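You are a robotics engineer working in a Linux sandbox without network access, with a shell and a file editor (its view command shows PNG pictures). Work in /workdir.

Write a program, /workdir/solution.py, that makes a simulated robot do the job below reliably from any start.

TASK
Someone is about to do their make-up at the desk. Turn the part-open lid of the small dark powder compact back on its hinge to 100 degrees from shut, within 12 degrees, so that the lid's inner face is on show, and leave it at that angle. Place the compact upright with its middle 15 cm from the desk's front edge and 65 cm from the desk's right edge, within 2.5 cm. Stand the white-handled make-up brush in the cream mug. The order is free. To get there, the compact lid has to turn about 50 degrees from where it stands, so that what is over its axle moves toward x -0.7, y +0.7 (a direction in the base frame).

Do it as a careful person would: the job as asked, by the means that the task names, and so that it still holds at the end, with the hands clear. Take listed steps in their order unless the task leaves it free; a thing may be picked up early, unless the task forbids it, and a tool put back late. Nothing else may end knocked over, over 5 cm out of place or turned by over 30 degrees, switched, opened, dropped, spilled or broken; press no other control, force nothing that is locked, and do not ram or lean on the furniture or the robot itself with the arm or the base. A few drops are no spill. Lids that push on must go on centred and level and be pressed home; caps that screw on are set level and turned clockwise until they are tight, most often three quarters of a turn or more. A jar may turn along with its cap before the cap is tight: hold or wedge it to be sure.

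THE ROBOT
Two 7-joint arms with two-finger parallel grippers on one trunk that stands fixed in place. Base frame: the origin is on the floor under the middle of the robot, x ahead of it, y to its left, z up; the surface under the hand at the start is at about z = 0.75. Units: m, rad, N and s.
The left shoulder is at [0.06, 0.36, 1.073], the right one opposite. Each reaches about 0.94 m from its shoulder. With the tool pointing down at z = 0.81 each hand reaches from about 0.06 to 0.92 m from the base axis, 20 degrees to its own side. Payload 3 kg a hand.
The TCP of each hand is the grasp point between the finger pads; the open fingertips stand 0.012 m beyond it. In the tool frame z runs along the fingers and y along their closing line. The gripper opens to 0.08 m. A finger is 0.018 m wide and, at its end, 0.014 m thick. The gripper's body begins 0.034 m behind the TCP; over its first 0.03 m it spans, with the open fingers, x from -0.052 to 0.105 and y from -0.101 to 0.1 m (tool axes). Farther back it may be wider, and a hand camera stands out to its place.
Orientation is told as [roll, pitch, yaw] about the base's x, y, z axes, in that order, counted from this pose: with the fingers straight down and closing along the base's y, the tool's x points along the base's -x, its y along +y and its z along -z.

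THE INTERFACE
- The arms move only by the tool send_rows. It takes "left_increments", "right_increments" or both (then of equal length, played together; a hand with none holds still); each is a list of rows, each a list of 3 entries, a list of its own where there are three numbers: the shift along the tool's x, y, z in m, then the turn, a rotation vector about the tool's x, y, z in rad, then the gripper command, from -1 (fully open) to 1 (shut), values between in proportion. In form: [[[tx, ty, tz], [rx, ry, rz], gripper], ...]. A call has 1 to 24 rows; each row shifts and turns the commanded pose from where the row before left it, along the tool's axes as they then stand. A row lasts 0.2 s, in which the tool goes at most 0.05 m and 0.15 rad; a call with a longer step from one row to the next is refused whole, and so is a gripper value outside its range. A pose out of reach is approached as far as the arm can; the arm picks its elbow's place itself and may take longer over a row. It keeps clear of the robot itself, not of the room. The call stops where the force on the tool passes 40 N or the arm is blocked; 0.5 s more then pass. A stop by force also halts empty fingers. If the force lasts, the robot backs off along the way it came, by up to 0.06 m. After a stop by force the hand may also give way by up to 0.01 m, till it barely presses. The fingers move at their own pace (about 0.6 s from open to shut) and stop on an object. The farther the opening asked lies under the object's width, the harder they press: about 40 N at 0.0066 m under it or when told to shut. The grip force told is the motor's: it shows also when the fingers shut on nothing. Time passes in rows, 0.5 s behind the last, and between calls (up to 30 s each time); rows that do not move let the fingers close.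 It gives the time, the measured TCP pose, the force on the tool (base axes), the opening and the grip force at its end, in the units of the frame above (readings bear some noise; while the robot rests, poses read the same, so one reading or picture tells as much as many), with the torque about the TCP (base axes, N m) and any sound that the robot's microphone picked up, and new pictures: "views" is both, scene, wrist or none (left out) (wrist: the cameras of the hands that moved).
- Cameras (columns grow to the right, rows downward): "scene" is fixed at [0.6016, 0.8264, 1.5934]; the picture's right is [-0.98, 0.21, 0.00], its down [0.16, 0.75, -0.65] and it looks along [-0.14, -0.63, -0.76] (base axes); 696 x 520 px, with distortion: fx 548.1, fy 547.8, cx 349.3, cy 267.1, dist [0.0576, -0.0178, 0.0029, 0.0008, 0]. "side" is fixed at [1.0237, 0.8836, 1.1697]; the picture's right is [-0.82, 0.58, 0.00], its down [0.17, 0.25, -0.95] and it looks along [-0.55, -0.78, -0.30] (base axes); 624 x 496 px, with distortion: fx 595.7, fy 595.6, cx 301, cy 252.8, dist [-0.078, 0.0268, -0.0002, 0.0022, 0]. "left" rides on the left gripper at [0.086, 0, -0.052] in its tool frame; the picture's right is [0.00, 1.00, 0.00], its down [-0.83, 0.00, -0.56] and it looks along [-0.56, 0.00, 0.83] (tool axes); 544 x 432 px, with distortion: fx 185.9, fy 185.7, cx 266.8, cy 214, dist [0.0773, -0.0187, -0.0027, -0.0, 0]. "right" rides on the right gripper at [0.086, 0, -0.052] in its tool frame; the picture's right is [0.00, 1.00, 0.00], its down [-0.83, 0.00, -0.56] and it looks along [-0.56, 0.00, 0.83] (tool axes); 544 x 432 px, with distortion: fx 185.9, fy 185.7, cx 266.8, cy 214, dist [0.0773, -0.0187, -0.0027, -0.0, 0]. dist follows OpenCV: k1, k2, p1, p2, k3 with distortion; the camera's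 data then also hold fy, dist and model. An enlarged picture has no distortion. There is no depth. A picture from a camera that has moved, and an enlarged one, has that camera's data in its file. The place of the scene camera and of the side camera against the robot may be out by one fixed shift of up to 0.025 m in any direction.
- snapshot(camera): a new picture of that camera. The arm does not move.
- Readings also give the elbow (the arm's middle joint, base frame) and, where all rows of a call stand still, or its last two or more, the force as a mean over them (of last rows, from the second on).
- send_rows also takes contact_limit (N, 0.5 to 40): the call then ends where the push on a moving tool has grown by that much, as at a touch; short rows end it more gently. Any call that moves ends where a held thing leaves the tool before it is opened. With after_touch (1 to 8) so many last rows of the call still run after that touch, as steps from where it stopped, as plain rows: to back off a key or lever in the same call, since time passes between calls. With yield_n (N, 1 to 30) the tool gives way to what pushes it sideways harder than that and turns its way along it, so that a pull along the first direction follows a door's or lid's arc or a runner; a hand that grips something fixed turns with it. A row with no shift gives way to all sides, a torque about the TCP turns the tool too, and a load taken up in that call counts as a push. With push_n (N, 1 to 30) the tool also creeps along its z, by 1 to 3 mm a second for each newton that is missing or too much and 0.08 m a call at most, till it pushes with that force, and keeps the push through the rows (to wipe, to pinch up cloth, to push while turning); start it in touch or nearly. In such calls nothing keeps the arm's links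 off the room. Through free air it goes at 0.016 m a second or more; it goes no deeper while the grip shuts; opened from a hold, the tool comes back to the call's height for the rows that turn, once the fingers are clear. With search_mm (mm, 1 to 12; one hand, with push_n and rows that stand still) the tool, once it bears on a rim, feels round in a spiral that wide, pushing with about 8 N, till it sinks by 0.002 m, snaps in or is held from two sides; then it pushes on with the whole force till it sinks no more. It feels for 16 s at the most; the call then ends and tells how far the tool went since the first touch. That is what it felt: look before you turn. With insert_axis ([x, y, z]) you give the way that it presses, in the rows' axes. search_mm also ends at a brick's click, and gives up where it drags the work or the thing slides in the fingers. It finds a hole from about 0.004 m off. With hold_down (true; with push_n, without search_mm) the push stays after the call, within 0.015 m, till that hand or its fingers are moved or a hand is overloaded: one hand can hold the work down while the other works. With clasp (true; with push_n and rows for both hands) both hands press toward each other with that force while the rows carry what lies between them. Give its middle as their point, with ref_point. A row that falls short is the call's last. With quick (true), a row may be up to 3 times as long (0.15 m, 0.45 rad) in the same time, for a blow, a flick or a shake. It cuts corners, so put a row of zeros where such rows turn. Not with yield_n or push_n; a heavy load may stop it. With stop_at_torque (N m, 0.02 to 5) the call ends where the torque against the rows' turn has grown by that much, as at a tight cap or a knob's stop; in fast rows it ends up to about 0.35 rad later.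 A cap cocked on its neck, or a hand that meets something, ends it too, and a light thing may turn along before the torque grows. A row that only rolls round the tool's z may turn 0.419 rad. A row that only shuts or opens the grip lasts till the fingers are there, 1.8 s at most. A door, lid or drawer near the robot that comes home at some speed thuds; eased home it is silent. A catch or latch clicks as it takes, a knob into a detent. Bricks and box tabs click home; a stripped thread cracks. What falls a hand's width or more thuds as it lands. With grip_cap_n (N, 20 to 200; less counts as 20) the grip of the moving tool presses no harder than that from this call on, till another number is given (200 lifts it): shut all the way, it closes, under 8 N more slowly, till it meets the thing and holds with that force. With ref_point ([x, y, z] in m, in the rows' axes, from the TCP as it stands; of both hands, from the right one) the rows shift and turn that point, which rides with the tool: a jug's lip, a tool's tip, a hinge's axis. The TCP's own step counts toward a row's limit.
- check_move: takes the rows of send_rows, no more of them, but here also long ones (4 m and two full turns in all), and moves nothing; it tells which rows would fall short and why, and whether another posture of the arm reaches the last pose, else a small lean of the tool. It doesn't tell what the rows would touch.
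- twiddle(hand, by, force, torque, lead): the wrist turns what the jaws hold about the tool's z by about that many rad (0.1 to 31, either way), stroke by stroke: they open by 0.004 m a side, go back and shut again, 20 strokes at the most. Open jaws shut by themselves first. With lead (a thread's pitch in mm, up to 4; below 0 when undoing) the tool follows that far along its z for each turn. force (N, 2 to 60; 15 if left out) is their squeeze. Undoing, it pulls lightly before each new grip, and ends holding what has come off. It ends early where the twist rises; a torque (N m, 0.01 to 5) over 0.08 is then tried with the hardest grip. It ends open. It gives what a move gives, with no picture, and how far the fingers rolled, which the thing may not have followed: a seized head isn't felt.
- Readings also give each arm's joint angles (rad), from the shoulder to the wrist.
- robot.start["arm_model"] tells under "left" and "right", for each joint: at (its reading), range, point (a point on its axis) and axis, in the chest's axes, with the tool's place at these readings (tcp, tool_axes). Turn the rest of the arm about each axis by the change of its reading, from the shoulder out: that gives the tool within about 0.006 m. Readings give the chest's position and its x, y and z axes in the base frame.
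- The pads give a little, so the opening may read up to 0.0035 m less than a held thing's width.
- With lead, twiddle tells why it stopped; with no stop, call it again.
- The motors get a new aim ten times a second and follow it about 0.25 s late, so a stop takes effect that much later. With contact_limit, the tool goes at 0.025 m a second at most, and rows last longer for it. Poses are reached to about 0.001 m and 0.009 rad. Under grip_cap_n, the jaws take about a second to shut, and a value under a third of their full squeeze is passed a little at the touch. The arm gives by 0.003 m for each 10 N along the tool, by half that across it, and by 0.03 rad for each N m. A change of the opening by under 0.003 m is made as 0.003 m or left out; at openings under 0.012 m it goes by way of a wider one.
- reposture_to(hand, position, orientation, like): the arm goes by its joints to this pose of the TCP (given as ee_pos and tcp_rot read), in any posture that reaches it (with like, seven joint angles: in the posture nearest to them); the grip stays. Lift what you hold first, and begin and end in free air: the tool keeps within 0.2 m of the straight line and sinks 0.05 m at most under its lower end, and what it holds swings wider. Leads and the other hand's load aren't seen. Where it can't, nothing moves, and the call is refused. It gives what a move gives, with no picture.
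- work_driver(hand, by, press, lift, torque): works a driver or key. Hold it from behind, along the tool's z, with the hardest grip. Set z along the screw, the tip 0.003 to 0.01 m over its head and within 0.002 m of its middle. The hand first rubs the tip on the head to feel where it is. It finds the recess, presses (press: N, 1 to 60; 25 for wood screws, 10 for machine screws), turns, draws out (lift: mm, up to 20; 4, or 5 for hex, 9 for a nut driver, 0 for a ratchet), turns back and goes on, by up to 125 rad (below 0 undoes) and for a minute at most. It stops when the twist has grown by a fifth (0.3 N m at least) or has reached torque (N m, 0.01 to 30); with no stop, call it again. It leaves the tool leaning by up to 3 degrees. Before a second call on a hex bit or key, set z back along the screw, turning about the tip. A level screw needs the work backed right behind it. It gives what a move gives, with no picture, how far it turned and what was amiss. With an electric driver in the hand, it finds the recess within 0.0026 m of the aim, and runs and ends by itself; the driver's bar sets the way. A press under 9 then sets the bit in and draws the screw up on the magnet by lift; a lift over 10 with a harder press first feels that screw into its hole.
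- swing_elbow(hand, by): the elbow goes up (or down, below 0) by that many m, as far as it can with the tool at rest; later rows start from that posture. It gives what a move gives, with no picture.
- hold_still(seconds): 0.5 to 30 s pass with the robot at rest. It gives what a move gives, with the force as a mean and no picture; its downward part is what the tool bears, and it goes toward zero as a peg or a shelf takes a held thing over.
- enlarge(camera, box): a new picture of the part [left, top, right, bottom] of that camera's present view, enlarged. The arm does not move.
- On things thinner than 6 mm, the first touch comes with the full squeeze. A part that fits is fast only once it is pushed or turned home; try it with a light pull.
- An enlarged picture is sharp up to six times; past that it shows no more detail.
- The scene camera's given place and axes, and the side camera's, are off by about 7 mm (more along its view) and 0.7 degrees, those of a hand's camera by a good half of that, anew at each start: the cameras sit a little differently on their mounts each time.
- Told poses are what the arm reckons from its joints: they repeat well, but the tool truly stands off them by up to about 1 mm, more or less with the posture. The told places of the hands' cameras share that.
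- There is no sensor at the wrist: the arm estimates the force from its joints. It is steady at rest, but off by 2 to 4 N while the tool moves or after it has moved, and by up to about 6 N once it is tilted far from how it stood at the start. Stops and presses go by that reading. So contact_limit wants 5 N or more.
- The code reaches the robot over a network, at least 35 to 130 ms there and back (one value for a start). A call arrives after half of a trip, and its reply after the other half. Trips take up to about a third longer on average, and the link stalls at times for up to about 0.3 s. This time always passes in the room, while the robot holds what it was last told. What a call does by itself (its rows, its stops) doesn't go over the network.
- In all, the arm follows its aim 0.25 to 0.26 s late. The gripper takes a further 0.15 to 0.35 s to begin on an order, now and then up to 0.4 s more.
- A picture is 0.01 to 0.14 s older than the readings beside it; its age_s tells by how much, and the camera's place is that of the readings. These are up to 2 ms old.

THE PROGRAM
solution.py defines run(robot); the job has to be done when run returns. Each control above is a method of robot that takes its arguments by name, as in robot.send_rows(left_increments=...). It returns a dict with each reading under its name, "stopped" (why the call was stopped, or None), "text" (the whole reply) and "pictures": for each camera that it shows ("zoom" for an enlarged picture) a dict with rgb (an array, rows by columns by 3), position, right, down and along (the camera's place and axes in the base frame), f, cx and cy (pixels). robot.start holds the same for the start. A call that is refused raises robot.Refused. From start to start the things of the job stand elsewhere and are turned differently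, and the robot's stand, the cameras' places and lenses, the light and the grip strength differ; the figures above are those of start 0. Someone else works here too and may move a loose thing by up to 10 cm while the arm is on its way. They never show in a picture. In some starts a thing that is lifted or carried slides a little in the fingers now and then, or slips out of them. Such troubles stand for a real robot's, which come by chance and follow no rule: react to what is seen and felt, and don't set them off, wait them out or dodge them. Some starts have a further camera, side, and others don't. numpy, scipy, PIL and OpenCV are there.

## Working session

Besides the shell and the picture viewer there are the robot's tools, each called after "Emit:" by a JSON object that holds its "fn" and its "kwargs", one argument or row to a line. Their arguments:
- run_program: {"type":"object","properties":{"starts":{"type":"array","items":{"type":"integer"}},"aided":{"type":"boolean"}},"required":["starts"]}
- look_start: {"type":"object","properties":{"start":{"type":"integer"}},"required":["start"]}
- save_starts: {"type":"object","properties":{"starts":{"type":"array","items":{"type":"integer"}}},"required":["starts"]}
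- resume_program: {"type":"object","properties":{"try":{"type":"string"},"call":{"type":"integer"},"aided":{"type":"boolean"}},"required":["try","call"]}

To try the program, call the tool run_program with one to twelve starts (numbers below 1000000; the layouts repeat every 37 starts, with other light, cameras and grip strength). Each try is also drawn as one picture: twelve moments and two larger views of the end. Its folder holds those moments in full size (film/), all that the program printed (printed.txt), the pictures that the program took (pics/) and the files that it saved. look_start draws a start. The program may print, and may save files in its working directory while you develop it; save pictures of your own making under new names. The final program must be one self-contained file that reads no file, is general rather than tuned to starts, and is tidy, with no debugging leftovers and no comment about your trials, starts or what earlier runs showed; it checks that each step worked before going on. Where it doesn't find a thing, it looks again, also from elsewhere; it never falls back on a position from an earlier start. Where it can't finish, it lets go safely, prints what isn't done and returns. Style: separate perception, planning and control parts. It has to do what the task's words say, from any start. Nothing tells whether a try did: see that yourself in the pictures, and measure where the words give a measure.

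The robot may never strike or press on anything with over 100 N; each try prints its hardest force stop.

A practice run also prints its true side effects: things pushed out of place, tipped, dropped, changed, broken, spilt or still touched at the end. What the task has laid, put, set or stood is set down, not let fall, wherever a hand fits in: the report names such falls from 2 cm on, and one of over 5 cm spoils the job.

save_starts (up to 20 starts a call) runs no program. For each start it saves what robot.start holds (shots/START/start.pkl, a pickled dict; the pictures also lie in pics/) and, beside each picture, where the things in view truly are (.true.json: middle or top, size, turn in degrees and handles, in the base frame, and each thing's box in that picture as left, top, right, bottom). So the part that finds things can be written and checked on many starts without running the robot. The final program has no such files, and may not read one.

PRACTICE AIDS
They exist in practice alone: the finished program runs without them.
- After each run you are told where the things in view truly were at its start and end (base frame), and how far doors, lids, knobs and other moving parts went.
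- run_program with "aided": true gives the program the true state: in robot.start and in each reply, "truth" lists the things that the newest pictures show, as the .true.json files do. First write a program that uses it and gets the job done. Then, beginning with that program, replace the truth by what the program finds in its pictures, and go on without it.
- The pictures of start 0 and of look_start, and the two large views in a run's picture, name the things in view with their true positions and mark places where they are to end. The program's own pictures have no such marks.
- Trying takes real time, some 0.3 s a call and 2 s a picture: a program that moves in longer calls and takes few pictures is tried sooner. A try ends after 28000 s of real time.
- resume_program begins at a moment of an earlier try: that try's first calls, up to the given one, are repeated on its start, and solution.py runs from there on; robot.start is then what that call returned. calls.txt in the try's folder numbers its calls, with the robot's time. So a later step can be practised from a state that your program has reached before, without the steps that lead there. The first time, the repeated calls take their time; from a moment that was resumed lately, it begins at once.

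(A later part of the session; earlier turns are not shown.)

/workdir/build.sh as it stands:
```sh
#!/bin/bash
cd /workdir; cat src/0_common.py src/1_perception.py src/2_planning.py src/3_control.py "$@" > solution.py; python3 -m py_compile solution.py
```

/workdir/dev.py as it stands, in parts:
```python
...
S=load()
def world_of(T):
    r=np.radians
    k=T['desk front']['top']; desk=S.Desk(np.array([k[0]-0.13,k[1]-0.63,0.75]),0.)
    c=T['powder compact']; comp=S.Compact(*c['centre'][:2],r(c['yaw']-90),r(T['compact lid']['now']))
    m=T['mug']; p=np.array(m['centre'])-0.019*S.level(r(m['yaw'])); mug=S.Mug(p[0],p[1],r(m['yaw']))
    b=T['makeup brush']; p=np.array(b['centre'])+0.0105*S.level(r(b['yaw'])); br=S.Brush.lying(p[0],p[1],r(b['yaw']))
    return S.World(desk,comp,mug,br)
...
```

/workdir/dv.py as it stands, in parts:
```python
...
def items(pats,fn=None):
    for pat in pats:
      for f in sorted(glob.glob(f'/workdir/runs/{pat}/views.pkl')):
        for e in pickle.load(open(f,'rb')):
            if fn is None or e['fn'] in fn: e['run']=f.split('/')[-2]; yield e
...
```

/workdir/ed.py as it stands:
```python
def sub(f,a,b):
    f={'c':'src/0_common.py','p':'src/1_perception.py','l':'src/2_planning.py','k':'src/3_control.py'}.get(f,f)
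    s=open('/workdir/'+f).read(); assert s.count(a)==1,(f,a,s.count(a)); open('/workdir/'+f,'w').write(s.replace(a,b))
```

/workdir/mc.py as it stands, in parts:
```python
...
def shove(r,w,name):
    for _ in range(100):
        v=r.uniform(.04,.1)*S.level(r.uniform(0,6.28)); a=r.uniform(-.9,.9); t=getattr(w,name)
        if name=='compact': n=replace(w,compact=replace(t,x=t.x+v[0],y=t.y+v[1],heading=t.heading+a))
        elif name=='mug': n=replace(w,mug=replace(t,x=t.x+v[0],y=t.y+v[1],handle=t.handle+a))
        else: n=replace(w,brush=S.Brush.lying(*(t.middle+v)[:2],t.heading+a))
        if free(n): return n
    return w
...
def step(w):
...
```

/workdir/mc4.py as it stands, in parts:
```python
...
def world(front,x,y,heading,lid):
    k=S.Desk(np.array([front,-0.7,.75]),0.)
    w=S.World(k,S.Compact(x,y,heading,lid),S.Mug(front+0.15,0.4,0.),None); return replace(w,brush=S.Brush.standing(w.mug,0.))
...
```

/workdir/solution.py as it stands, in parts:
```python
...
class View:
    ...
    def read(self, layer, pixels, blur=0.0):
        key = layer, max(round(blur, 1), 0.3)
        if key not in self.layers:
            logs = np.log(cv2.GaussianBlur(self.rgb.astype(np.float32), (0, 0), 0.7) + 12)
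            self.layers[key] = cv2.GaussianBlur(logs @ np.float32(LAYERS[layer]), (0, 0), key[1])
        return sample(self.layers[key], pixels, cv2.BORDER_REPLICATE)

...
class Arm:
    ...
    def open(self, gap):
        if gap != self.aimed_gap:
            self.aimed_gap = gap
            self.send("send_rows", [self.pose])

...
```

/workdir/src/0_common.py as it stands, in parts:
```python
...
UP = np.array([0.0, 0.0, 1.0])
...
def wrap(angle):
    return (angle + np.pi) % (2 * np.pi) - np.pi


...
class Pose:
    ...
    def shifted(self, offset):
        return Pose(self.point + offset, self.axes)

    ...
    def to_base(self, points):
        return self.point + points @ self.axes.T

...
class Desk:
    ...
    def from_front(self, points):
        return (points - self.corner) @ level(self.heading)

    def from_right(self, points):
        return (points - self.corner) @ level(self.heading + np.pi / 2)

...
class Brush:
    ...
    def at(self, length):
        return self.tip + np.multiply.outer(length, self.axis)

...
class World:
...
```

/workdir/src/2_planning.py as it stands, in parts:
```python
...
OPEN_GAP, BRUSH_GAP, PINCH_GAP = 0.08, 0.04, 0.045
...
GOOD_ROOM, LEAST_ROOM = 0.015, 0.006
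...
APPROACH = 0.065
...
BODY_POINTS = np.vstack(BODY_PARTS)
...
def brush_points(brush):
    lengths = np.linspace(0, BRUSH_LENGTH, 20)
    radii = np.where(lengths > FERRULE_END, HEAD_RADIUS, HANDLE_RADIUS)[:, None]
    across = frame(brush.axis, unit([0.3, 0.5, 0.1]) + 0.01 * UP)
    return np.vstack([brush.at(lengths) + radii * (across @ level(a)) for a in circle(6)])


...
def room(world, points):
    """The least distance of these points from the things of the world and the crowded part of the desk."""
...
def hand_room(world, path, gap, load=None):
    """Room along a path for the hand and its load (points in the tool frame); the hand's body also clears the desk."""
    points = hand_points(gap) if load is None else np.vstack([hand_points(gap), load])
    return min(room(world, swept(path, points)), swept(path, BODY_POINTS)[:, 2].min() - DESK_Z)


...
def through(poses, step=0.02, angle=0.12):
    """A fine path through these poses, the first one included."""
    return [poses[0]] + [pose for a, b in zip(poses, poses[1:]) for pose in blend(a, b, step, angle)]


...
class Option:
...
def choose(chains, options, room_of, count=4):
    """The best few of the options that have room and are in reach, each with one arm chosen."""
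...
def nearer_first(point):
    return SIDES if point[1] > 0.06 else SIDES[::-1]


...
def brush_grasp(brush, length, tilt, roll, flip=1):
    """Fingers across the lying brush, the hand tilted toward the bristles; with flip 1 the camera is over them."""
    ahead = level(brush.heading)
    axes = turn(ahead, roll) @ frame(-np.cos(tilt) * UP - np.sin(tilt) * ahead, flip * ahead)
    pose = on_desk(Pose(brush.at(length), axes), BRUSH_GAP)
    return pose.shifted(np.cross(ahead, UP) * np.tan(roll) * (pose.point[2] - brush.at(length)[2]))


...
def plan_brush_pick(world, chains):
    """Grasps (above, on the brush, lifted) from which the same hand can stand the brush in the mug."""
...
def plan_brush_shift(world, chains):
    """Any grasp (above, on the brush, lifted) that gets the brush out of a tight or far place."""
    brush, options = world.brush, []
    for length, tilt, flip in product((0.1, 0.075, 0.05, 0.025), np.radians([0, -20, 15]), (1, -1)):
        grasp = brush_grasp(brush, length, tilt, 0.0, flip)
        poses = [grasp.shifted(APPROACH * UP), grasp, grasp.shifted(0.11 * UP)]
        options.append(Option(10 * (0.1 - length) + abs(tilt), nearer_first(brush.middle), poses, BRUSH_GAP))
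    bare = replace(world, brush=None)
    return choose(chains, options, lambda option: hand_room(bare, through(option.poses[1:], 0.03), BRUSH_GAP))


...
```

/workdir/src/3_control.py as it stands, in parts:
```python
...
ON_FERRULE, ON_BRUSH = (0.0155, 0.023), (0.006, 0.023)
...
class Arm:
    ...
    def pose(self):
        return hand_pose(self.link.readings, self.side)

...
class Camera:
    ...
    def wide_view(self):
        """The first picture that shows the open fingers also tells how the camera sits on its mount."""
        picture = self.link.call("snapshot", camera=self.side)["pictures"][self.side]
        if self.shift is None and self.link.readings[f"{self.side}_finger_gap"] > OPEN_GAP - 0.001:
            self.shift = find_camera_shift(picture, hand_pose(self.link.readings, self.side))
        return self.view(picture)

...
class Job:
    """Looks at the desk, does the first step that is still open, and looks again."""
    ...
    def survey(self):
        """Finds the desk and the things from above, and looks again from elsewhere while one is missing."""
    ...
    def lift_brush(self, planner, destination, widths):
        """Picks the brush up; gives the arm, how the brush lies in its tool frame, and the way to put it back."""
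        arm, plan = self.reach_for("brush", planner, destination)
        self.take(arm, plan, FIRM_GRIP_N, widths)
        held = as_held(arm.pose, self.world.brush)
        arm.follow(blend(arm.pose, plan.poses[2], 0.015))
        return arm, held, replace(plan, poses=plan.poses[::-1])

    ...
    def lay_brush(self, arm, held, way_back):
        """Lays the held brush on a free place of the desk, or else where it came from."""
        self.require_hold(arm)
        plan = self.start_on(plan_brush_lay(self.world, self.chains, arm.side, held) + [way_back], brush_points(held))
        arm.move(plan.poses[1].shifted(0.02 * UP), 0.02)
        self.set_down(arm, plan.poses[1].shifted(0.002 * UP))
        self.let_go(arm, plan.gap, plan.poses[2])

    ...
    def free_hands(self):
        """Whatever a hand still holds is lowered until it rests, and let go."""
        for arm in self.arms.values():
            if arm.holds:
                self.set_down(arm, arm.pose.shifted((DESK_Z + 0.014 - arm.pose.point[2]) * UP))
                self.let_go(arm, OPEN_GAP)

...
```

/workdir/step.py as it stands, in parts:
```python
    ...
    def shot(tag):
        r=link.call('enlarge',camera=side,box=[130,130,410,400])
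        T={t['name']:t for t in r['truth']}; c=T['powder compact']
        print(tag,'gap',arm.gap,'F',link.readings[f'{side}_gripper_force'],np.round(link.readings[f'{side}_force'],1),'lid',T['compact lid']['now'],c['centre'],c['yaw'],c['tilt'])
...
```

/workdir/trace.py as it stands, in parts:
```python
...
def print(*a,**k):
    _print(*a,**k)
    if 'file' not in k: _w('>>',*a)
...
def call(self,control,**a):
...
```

```bash
cd /workdir && cat > mc7.py <<'EOF'
# brush right beside the mug: which extra grasps would help?
from mc import *
from itertools import product
W=[world_of(shot(s)[1]) for s in range(37)]
def shift(world,lengths,tilts,rolls):
    brush, options = world.brush, []
    for length, tilt, roll, flip in product(lengths, np.radians(tilts), np.radians(rolls), (1, -1)):
        grasp = S.brush_grasp(brush, length, tilt, roll, flip)
        poses = [grasp.shifted(S.APPROACH * S.UP), grasp, grasp.shifted(0.11 * S.UP)]
        options.append(S.Option(10 * (0.1 - length) + abs(tilt)+3*abs(roll), S.nearer_first(brush.middle), poses, S.BRUSH_GAP))
    bare = replace(world, brush=None)
    return S.choose(ch, options, lambda option: S.hand_room(bare, S.through(option.poses[1:], 0.03), S.BRUSH_GAP))
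V={'now':((0.1,0.075,0.05,0.025),[0,-20,15],[0]),
   'tilt':((0.1,0.075,0.05,0.025),[0,-20,15,-35,30],[0]),
   'tilt45':((0.1,0.075,0.05,0.025),[0,-20,15,-35,30,-45,45],[0]),
   'len':((0.114,0.1,0.075,0.05,0.025),[0,-20,15,-35,30,45],[0]),
   'roll':((0.1,0.075,0.05,0.025),[0,-20,15],[0,15,-15]),
   'both':((0.1,0.075,0.05,0.025),[0,-20,15,-35,30],[0,15,-15])}
C=collections.Counter()
for seed in range(int(sys.argv[1]),int(sys.argv[2])):
    r=np.random.default_rng(seed)
    while True:
        s=r.integers(37); who=str(r.choice(['mug','brush'])); w=shove(r,W[s],who)
        if S.room(S.World(mug=w.mug),S.brush_points(w.brush))<0.07: break
    C['n']+=1
    if next(iter(S.plan_brush_pick(w,ch)),None): C['pick']+=1; continue
    res={k:bool(shift(w,*v)) for k,v in V.items()}
    for k in res: C[k]+=res[k]
    if not res['now']: print(seed,res,flush=True)
print(C)
EOF
(timeout 560 python3 mc7.py 0 150 > m7a.txt &  timeout 560 python3 mc7.py 150 300 > m7b.txt; wait); cat m7a.txt m7b.txt
```

```text
24 {'now': False, 'tilt': False, 'tilt45': False, 'len': False, 'roll': False, 'both': False}
82 {'now': False, 'tilt': True, 'tilt45': True, 'len': True, 'roll': False, 'both': True}
Counter({'n': 150, 'pick': 109, 'tilt': 40, 'tilt45': 40, 'len': 40, 'both': 40, 'now': 39, 'roll': 39})
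172 {'now': False, 'tilt': False, 'tilt45': False, 'len': False, 'roll': False, 'both': False}
176 {'now': False, 'tilt': False, 'tilt45': False, 'len': False, 'roll': True, 'both': True}
210 {'now': False, 'tilt': False, 'tilt45': False, 'len': True, 'roll': False, 'both': True}
228 {'now': False, 'tilt': False, 'tilt45': True, 'len': False, 'roll': False, 'both': True}
233 {'now': False, 'tilt': False, 'tilt45': False, 'len': False, 'roll': False, 'both': False}
245 {'now': False, 'tilt': False, 'tilt45': False, 'len': False, 'roll': True, 'both': True}
247 {'now': False, 'tilt': False, 'tilt45': False, 'len': False, 'roll': True, 'both': True}
261 {'now': False, 'tilt': False, 'tilt45': False, 'len': False, 'roll': True, 'both': True}
Counter({'n': 150, 'pick': 104, 'both': 44, 'roll': 42, 'tilt45': 39, 'len': 39, 'now': 38, 'tilt': 38})
```

```bash
cd /workdir && cat trace.py far.py step.py; cat nt.sh; ls runs | tail -5; grep -l -i "roll" runs/*/notes.txt runs/*/printed.txt 2>/dev/null | head
```

```text
# ---------------- practice only ----------------
import time as _t
_N=open('notes.txt','w'); TR={}; _CL=[0,0]
def _w(*a): print(f'[{_CL[1]} {_CL[0]:.0f}s]',*a,file=_N,flush=True)
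_print=print
def print(*a,**k):
    _print(*a,**k)
    if 'file' not in k: _w('>>',*a)
_call=Link.call
def _brief(t): return (tuple(t['centre']),t.get('yaw'),t.get('tilt'),t.get('now'))
def call(self,control,**a):
    _CL[1]+=1
    r=_call(self,control,**a); _CL[0]=self.readings['clock']
    if r.get('stopped'): _w('stopped:',r['stopped'][:110])
    if control=='check_move' and 'every row' not in r['text']: _w('check:',r['text'][:200].replace('\n',' | '))
    if r.get('pictures'):
        for t in r.get('truth',[]):
            n=t['name']
            if n in('powder compact','compact lid','mug','makeup brush') and (n not in TR or _brief(t)!=_brief(TR[n])): _w('truth',n,_brief(t))
            TR[n]=t
    return r
Link.call=call
def _d(t):
    if isinstance(t,Compact): return f'compact {t.x:.4f} {t.y:.4f} yaw {np.degrees(wrap(t.heading+np.pi/2)):.1f} lid {np.degrees(t.lid):.1f}'
    if isinstance(t,Mug): return f'mug {t.x:.4f} {t.y:.4f} {t.handle and round(np.degrees(wrap(t.handle)))}'
    if isinstance(t,Brush): return f'brush {t.at(0.0865).round(4)} {np.degrees(t.heading):.1f} stands {t.stands}'
    return str(np.round(t,4))
_acc=Fit.accepted
def acc(self,m,v=0.6):
    r=_acc(self,m,v); _w('fit',_d(self.thing),f'match {self.match:.2f} view {self.in_view:.2f}','ok' if r is not None else 'NO'); return r
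Fit.accepted=acc
_track=track
def track(view,thing,radius=0.012):
    f=_track(view,thing,radius); _w('track',_d(f.thing),f'match {f.match:.2f} view {f.in_view:.2f} off {1000*np.linalg.norm(f.thing.middle-thing.middle):.1f}'); return f
_sd=Job.set_down
def sd(self,arm,*a):
    r=_sd(self,arm,*a); _w(f'set_down {r*1000:.1f} gap {arm.gap}'); return r
Job.set_down=sd
_fd=find_desk
def find_desk(v):
    d=_fd(v); _w('desk',d and d.goal.round(4)); return d
_work=Job.work
def work(self):
    try: _work(self)
    except Exception:
        import traceback; _w(traceback.format_exc()); raise
Job.work=work
import pickle as _p
_D=[]; _depth=[0]
def _plain(a):
    if isinstance(a,(Compact,Mug,Brush)): return (type(a).__name__,dict(vars(a)))
    return a
_V=View.__init__
def vinit(self,picture,shift=(0.,0.,0.),blockers=()):
    _V(self,picture,shift,blockers); self.src=({k:v for k,v in picture.items() if k!='rgb'},shift)
View.__init__=vinit
def _dump(name):
    f=globals()[name]
    def g(view,*a):
        r=f(view,*a)
        _D.append(dict(fn=name,call=_CL[1],jpg=cv2.imencode('.jpg',view.rgb,[1,97])[1],free=cv2.imencode('.png',(view.free*255).astype(np.uint8))[1],src=view.src,args=[_plain(x) for x in a],truth=dict(TR),
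                       res=_plain(r.thing if isinstance(r,Fit) else r)))
        return r
    globals()[name]=g
for _n in('find_mug','find_compact','find_lying_brush','find_standing_brush','track'): _dump(_n)
_run=run
def run(robot):
    try: _run(robot)
    finally: _p.dump(_D,open('views.pkl','wb'))
_hp=has_pivoted
def has_pivoted(*a):
    global search
    keep=search
    def s(*b):
        f=keep(*b); _w(f'pivot check {f.match:.2f}'); return f
    search=s
    try: return _hp(*a)
    finally: search=keep

# ---------------- practice only: put the compact far back first ----------------
_TARGETS={5:(.845,-.02,-90),12:(.845,0.0,90),15:(.845,0.0,180),20:(.845,-.02,60),22:(.845,0.0,-60),26:(.845,-.02,0),30:(.845,0.0,-135),33:(.845,-.02,105),17:(.845,0,75)}
_START={5:(.789,-.173),12:(.762,-.09),15:(.79,-.105),20:(.701,-.248),22:(.756,-.02),26:(.701,-.188),30:(.764,-.15),33:(.737,-.225),17:(.751,.012)}
_run_far=run
def run(robot):
    global plan_lid,plan_compact_move
    job=Job(robot); job.survey(); c=job.world.compact
    key=min(_START,key=lambda k:np.hypot(_START[k][0]-c.x,_START[k][1]-c.y))
    if np.hypot(_START[key][0]-c.x,_START[key][1]-c.y)<0.008:
        x,y,h=_TARGETS[key]; h=np.radians(h)
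        keep=plan_compact_move
        for _ in range(3):
            if not job.world.brush.stands: job.attempt([job.stand_brush,job.shift_brush]); job.survey()
        def far_move(world,chains,grasps,lifts):
            compact,options=world.compact,[]; bare,alone=replace(world,compact=None),replace(world,mug=None,brush=None)
            spin=wrap(h-compact.heading); last=abs(spin)<np.radians(80); spin=spin if last else np.sign(spin)*np.radians(75)
            to=np.array([x,y,DESK_Z]) if last else np.array([.72,-.1,DESK_Z])
            for cost,grasp,gap in grasps:
                if hand_room(alone,[grasp],gap)+.004<LEAST_ROOM: continue
                down=grasp.turned(compact.foot,turn(UP,spin)).shifted(to-compact.foot)
                options.append(Option(cost,SIDES,[grasp.backed(APPROACH),grasp,grasp.shifted(.002*UP),down.shifted(.002*UP),down,down.backed(APPROACH)],gap))
            return choose(chains,options,lambda o:hand_room(bare,through(o.poses,.03,.25),o.gap))
        plan_compact_move=far_move
        for _ in range(5):
            c=job.world.compact
            if np.hypot(c.x-x,c.y-y)<.015: break
            job.attempt([job.draw_compact]); job.survey()
        plan_compact_move=keep
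        print('== SET UP',_d(job.world.compact))
        job.tries.clear(); job.close_look=None
    else:

        real,n=plan_lid,[0]
        def first_none(w,ch):
            return real(w,ch) if np.linalg.norm(w.compact.foot-w.desk.goal)<0.02 or job.tries[job.draw_compact]>3 else []
        plan_lid=first_none
        real_move=plan_compact_move
        kind=PINCH_GAP; low=0
        plan_compact_move=lambda w,ch,g,l:real_move(w,ch,[o for o in g if o[2]==kind and o[0]>low] if l==(DRAW_LIFT,) else g,l)
        print('== FORCED',kind,low)
    job.work()
    s=job.shortfalls(); print("Not done: "+"; ".join(s) if s else "The job is done.")

def run(robot):
    link=Link(robot)
    class A(Arm):
        def __init__(s,link,side): s.link,s.side,s.aimed_gap=link,side,PINCH_GAP
    side=min(SIDES,key=lambda s:robot.start[f'{s}_ee_pos'][2]); arm=A(link,side)
    def shot(tag):
        r=link.call('enlarge',camera=side,box=[130,130,410,400])
        T={t['name']:t for t in r['truth']}; c=T['powder compact']
        print(tag,'gap',arm.gap,'F',link.readings[f'{side}_gripper_force'],np.round(link.readings[f'{side}_force'],1),'lid',T['compact lid']['now'],c['centre'],c['yaw'],c['tilt'])
    shot('start')
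    for g in (.04,.025,.016):
        arm.open(g); arm.wait(.5); shot(g)
    arm.close(20); shot('shut')
    arm.wait(3); shot('held')
    for g in (.02,.03,.045,.068):
        arm.open(g); arm.wait(.5); shot(g)
#!/bin/bash
# disturbances and messages of a run
for d in /workdir/runs/$1_*; do echo "== $(basename $d)"; grep ">>\|Traceback\|Error" $d/notes.txt | grep -v ": done\|job is done" | cut -c1-140; done
029_start12
029_start17
029_start5
029_start7
029_start9
```

```bash
cd /workdir && cat > rolltest.py <<'EOF'

# ---------------- practice only: try rolled and tilted brush grasps ----------------
_SETS=[[(0.114,25,10,1),(0.114,25,-20,1),(0.114,18,20,1),(0.1,0,15,1),(0.075,0,-15,1),(0.05,0,15,1),(0.025,0,15,1)],
       [(0.1,30,0,1),(0.075,-35,0,1),(0.05,30,0,1),(0.025,-35,0,1),(0.1,-35,15,1),(0.1,30,15,1),(0.025,0,0,1)]]
def run(robot):
    job=Job(robot); job.survey()
    for length,tilt,roll,_ in _SETS[0]+_SETS[1]:
        def planner(world,chains):
            brush,options=world.brush,[]
            for flip,sg in product((1,-1),(1,-1)):
                grasp=brush_grasp(brush,length,np.radians(tilt),sg*np.radians(roll),flip)
                options.append(Option(-.1*flip-.1*sg,nearer_first(brush.middle),[grasp.shifted(APPROACH*UP),grasp,grasp.shifted(.11*UP)],BRUSH_GAP))
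            bare=replace(world,brush=None)
            return choose(chains,options,lambda o:hand_room(bare,through(o.poses[1:],.03),BRUSH_GAP))
        try:
            arm,held,back=job.lift_brush(planner,job.world.desk.goal,ON_BRUSH)
            r=job.link.call('snapshot',camera=arm.side); b={t['name']:t for t in r['truth']}.get('makeup brush')
            want=arm.pose.to_base(held.at(0.0865))
            print('TEST',length,tilt,roll,'gap',arm.gap,'off mm',b and np.round(1000*(np.array(b['centre'])-want),1))
            job.lay_brush(arm,held,back)
        except Trouble as t:
            print('TEST',length,tilt,roll,'trouble',t); job.free_hands()
        job.survey()
EOF
./build.sh trace.py rolltest.py
```

```text
(no output)
```

Emit:
{"fn": "run_program", "kwargs": {
  "starts": [3,9],
  "aided": true
}}

```text
start 3: the program ran to its end; ended at 761 s after 501 calls; force stops 0; side effects: none; picture: runs/030_start3/film.png
truly, at the start (base frame, m): compact lid middle [0.723, -0.258, 0.791], turned to 49.9 degrees (shut 0.0, open 115.0); powder compact middle [0.717, -0.245, 0.757], turned -156.0 degrees; desk front top [0.62, -0.02, 0.75], turned -90.0 degrees; makeup brush middle [0.661, 0.26, 0.766], turned 51.0 degrees; mug middle [0.609, 0.442, 0.797], turned 73.0 degrees; bedside cabinet middle [1.148, -0.818, 0.25], turned -90.0 degrees; right desk drawer middle [0.69, -0.303, 0.649], slid to 0.0 (shut 0.0, open 0.35)
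truly, at the end (base frame, m): compact lid middle [0.723, -0.258, 0.791], turned to 49.9 degrees (shut 0.0, open 115.0); powder compact middle [0.717, -0.245, 0.757], turned -156.0 degrees; desk front top [0.62, -0.02, 0.75], turned -90.0 degrees; makeup brush middle [0.654, -0.012, 0.765], turned 132.0 degrees; mug middle [0.609, 0.442, 0.797], turned 73.0 degrees; bedside cabinet middle [1.148, -0.818, 0.25], turned -90.0 degrees; pocket tissue pack middle [0.868, 0.402, 0.761], turned 10.0 degrees; right desk drawer middle [0.69, -0.303, 0.649], slid to 0.0 (shut 0.0, open 0.35); tissue middle [0.908, 0.229, 0.754], its own corners [[0.86, 0.329, 0.75], [0.829, 0.143, 0.754], [0.888, 0.212, 0.761], [0.997, 0.304, 0.751]], 85% lying open; left desk drawer middle [0.69, 0.346, 0.649], slid to 0.0 (shut 0.0, open 0.35)
truly, parts that move: compact lid turns from 0 (shut) to 115 (open) degrees: 49.9 at the start, 49.9 to 49.9 on the way, 49.9 at the end; right desk drawer slides from 0 (shut) to 350 (open) mm: 0 at the start, 0 to 0 on the way, 0 at the end; left desk drawer slides from 0 (shut) to 350 (open) mm: 0 at the start, 0 to 0 on the way, 0 at the end
TEST 0.114 25 10 gap 0.0189 off mm [-1.9 -2.   5.8]
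TEST 0.114 25 -20 gap 0.0169 off mm [-1.4  2.5  5.2]
TEST 0.114 18 20 gap 0.0181 off mm [-2.  -1.8  5.7]
TEST 0.1 0 15 gap 0.0158 off mm [-2.5 -0.1  6.5]
TEST 0.075 0 -15 gap 0.0129 off mm [ 1.6 -1.8  5.7]
TEST 0.05 0 15 gap 0.012 off mm [1.6 1.  6.7]
TEST 0.025 0 15 trouble the fingers closed to 0 mm
TEST 0.1 30 0 gap 0.0155 off mm [ 1.5 -1.3  5.5]
TEST 0.075 -35 0 gap 0.0132 off mm [ 0.4 -1.8  5.8]
TEST 0.05 30 0 gap 0.0129 off mm [-12.5 -13.7   5.8]
TEST 0.025 -35 0 gap 0.0118 off mm [-0.7 -1.7  6.3]
TEST 0.1 -35 15 gap 0.015 off mm [-0.4 -2.6  6. ]
TEST 0.1 30 15 gap 0.0141 off mm [-2.9 -1.6  6.4]
TEST 0.025 0 0 gap 0.0118 off mm [-1.5  0.7  5.3]

start 9: the program ran to its end; ended at 774 s after 507 calls; force stops 0; side effects: none; picture: runs/030_start9/film.png
truly, at the start (base frame, m): compact lid middle [0.641, -0.095, 0.791], turned to 49.9 degrees (shut 0.0, open 115.0); powder compact middle [0.655, -0.095, 0.757], turned 89.0 degrees; desk front top [0.57, -0.07, 0.75], turned -90.0 degrees; makeup brush middle [0.5, 0.075, 0.766], turned -123.0 degrees; mug middle [0.509, 0.245, 0.797], turned -172.0 degrees; bedside cabinet middle [1.098, -0.868, 0.25], turned -90.0 degrees; pocket tissue pack middle [0.818, 0.352, 0.761], turned 10.0 degrees
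truly, at the end (base frame, m): compact lid middle [0.641, -0.095, 0.791], turned to 49.9 degrees (shut 0.0, open 115.0); powder compact middle [0.655, -0.095, 0.757], turned 89.0 degrees; desk front top [0.57, -0.07, 0.75], turned -90.0 degrees; makeup brush middle [0.537, 0.059, 0.76], turned -4.0 degrees; mug middle [0.509, 0.245, 0.797], turned -172.0 degrees; bedside cabinet middle [1.098, -0.868, 0.25], turned -90.0 degrees; pocket tissue pack middle [0.818, 0.352, 0.761], turned 10.0 degrees; left desk drawer middle [0.64, 0.296, 0.649], slid to 0.0 (shut 0.0, open 0.35); right desk drawer middle [0.64, -0.353, 0.649], slid to 0.0 (shut 0.0, open 0.35); tissue middle [0.858, 0.179, 0.754], its own corners [[0.81, 0.279, 0.75], [0.779, 0.093, 0.754], [0.838, 0.162, 0.761], [0.947, 0.254, 0.751]], 85% lying open
truly, parts that move: compact lid turns from 0 (shut) to 115 (open) degrees: 49.9 at the start, 49.9 to 49.9 on the way, 49.9 at the end; right desk drawer slides from 0 (shut) to 350 (open) mm: 0 at the start, 0 to 0 on the way, 0 at the end; hand soap pump slides from 0 (shut) to 13 (open) mm: -0 at the start, -0 to -0 on the way, -0 at the end; left desk drawer slides from 0 (shut) to 350 (open) mm: 0 at the start, 0 to 0 on the way, 0 at the end
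TEST 0.114 25 10 gap 0.0178 off mm [-0.9  0.1  5.3]
TEST 0.114 25 -20 gap 0.0168 off mm [-0.7  2.9  5.5]
TEST 0.114 18 20 gap 0.0173 off mm [0.2 0.7 5. ]
TEST 0.1 0 15 gap 0.0146 off mm [0.3 0.4 4.9]
TEST 0.075 0 -15 gap 0.0125 off mm [1.1 3.3 5.5]
TEST 0.05 0 15 gap 0.0 off mm [ -6.   27.3 -62.1]
TEST 0.05 0 15 trouble the brush slipped out of the fingers
TEST 0.025 0 15 trouble the fingers closed to 0 mm
TEST 0.1 30 0 gap 0.0158 off mm [-2.3  6.1  2.8]
TEST 0.075 -35 0 gap 0.013 off mm [1.3 4.1 2.7]
TEST 0.05 30 0 trouble the hand met something on its way to the brush
TEST 0.025 -35 0 gap 0.0115 off mm [-0.7  5.3  2.6]
TEST 0.1 -35 15 gap 0.0139 off mm [0.4 4.  2.5]
TEST 0.1 30 15 gap 0.0139 off mm [-1.9  4.6  0.9]
TEST 0.025 0 0 gap 0.0115 off mm [-0.4  4.7 -0.4]
```

```bash
cd /workdir && python3 - <<'EOF'
from ed import sub
sub('l','''    for length, tilt, flip in product((0.1, 0.075, 0.05, 0.025), np.radians([0, -20, 15]), (1, -1)):
        grasp = brush_grasp(brush, length, tilt, 0.0, flip)
        poses = [grasp.shifted(APPROACH * UP), grasp, grasp.shifted(0.11 * UP)]
        options.append(Option(10 * (0.1 - length) + abs(tilt), nearer_first(brush.middle), poses, BRUSH_GAP))
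''','''    # A hand that is rolled sideways closes higher up, so it only gets round the brush near the ferrule.
    holds = [*product((0.1, 0.075, 0.05, 0.025), [0]), *product([0.114], (20, -20)), *product((0.1, 0.075), (15, -15))]
    for (length, roll), tilt, flip in product(holds, np.radians([0, -20, 15, -35, 30]), (1, -1)):
        grasp = brush_grasp(brush, length, tilt, np.radians(roll), flip)
        if room(World(brush=brush), grasp.to_base(BODY_POINTS)) > LEAST_ROOM:
            poses = [grasp.shifted(APPROACH * UP), grasp, grasp.shifted(0.11 * UP)]
            cost = 10 * abs(0.1 - length) + abs(tilt) + 0.05 * abs(roll)
            options.append(Option(cost, nearer_first(brush.middle), poses, BRUSH_GAP))
''')
EOF
cat > mc8.py <<'EOF'
from mc import *
W=[world_of(shot(s)[1]) for s in range(37)]
C=collections.Counter()
for seed in range(int(sys.argv[1]),int(sys.argv[2])):
    r=np.random.default_rng(seed)
    while True:
        s=r.integers(37); who=str(r.choice(['mug','brush'])); w=shove(r,W[s],who)
        if S.room(S.World(mug=w.mug),S.brush_points(w.brush))<0.07: break
    log=[]; t=time.time()
    for _ in range(8):
        n,w=step(w)
        if n is None: break
        log.append(n)
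    done=bool(w.brush.stands and abs(w.compact.lid-S.LID_GOAL)<.01 and np.linalg.norm(w.compact.foot-w.desk.goal)<.011)
    C[done,' '.join(log)]+=1
    if not done:
        k=w.desk; f=lambda p:(round(float(k.from_front(p)),2),round(float(k.from_right(p)),2))
        print(seed,s,who,log,'t %.1f'%(time.time()-t),'front %.2f'%k.corner[0],'compact',f(w.compact.foot),round(np.degrees(S.wrap(w.compact.heading))),'mug',f(w.mug.foot),round(np.degrees(S.wrap(w.mug.handle))),'brush',f(w.brush.middle),round(np.degrees(w.brush.heading)),flush=True)
for k,v in C.most_common(): print(v,k)
EOF
(timeout 570 python3 mc8.py 0 150 > m7a.txt &  timeout 570 python3 mc8.py 150 300 > m7b.txt; wait); cat m7a.txt m7b.txt; python3 mc.py 431 432; python3 mc6.py 82 83
```

```text
24 17 brush ['lid', 'carry'] t 1.5 front 0.54 compact (0.15, 0.65) 101 mug (0.21, 0.95) -55 brush (0.15, 0.87) 146
87 (True, 'stand lid carry')
39 (True, 'shift stand lid carry')
22 (True, 'stand lid draw')
1 (False, 'lid carry')
1 (True, 'shift stand lid draw')
172 12 mug ['lid', 'draw'] t 3.1 front 0.54 compact (0.15, 0.65) -13 mug (0.09, 0.88) 52 brush (0.09, 0.79) -174
210 12 brush ['lid', 'draw'] t 3.3 front 0.54 compact (0.15, 0.65) -13 mug (0.18, 0.92) 72 brush (0.11, 0.88) 143
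228 22 mug ['lid', 'carry'] t 1.2 front 0.54 compact (0.15, 0.65) 112 mug (0.16, 0.99) -74 brush (0.15, 0.89) -21
233 17 brush ['lid', 'carry'] t 1.6 front 0.54 compact (0.15, 0.65) 101 mug (0.21, 0.95) -55 brush (0.23, 0.85) -161
245 26 brush ['lid', 'carry'] t 1.3 front 0.54 compact (0.15, 0.65) 5 mug (0.11, 0.97) 31 brush (0.14, 0.87) -161
85 (True, 'stand lid carry')
38 (True, 'shift stand lid carry')
19 (True, 'stand lid draw')
3 (False, 'lid carry')
2 (False, 'lid draw')
2 (True, 'lid shift stand carry')
1 (True, 'shift stand lid draw')
431 mug ['lid', 'carry'] front 0.54 compact (0.15, 0.65) -114 mug (0.22, 0.94) -104 brush (0.21, 0.83) -169
1 (np.False_, 'lid carry')
drawn 11
1 (True, 'shift stand lid carry')
```

```bash
cd /workdir && ./build.sh && awk 'length>120{print FILENAME": "FNR}' solution.py; python3 - <<'EOF'
import re,collections
s=open('/workdir/solution.py').read()
names=set(re.findall(r'^\s*(?:def|class) (\w+)',s,re.M))|set(re.findall(r'\b([A-Z][A-Z_]{2,})\b',s))
for n in sorted(names):
    if len(re.findall(r'\b'+n+r'\b',s))<2: print('once:',n)
EOF
python3 -m pyflakes solution.py 2>&1 | head; grep -n "open(\|practice\|truth\|pickle" solution.py; wc solution.py
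```

```text
once: BORDER_CONSTANT
once: BORDER_REPLICATE
once: INTER_LINEAR
once: run
python3.13: No module named pyflakes
1228:    def open(self, gap):
1339:                arm.open(OPEN_GAP)
1459:        arm.open(plan.gap)
1461:        arm.open(plan.gap)
1486:            arm.open(gap)
1489:        arm.open(gap)
 1667  8797 78725 solution.py
```

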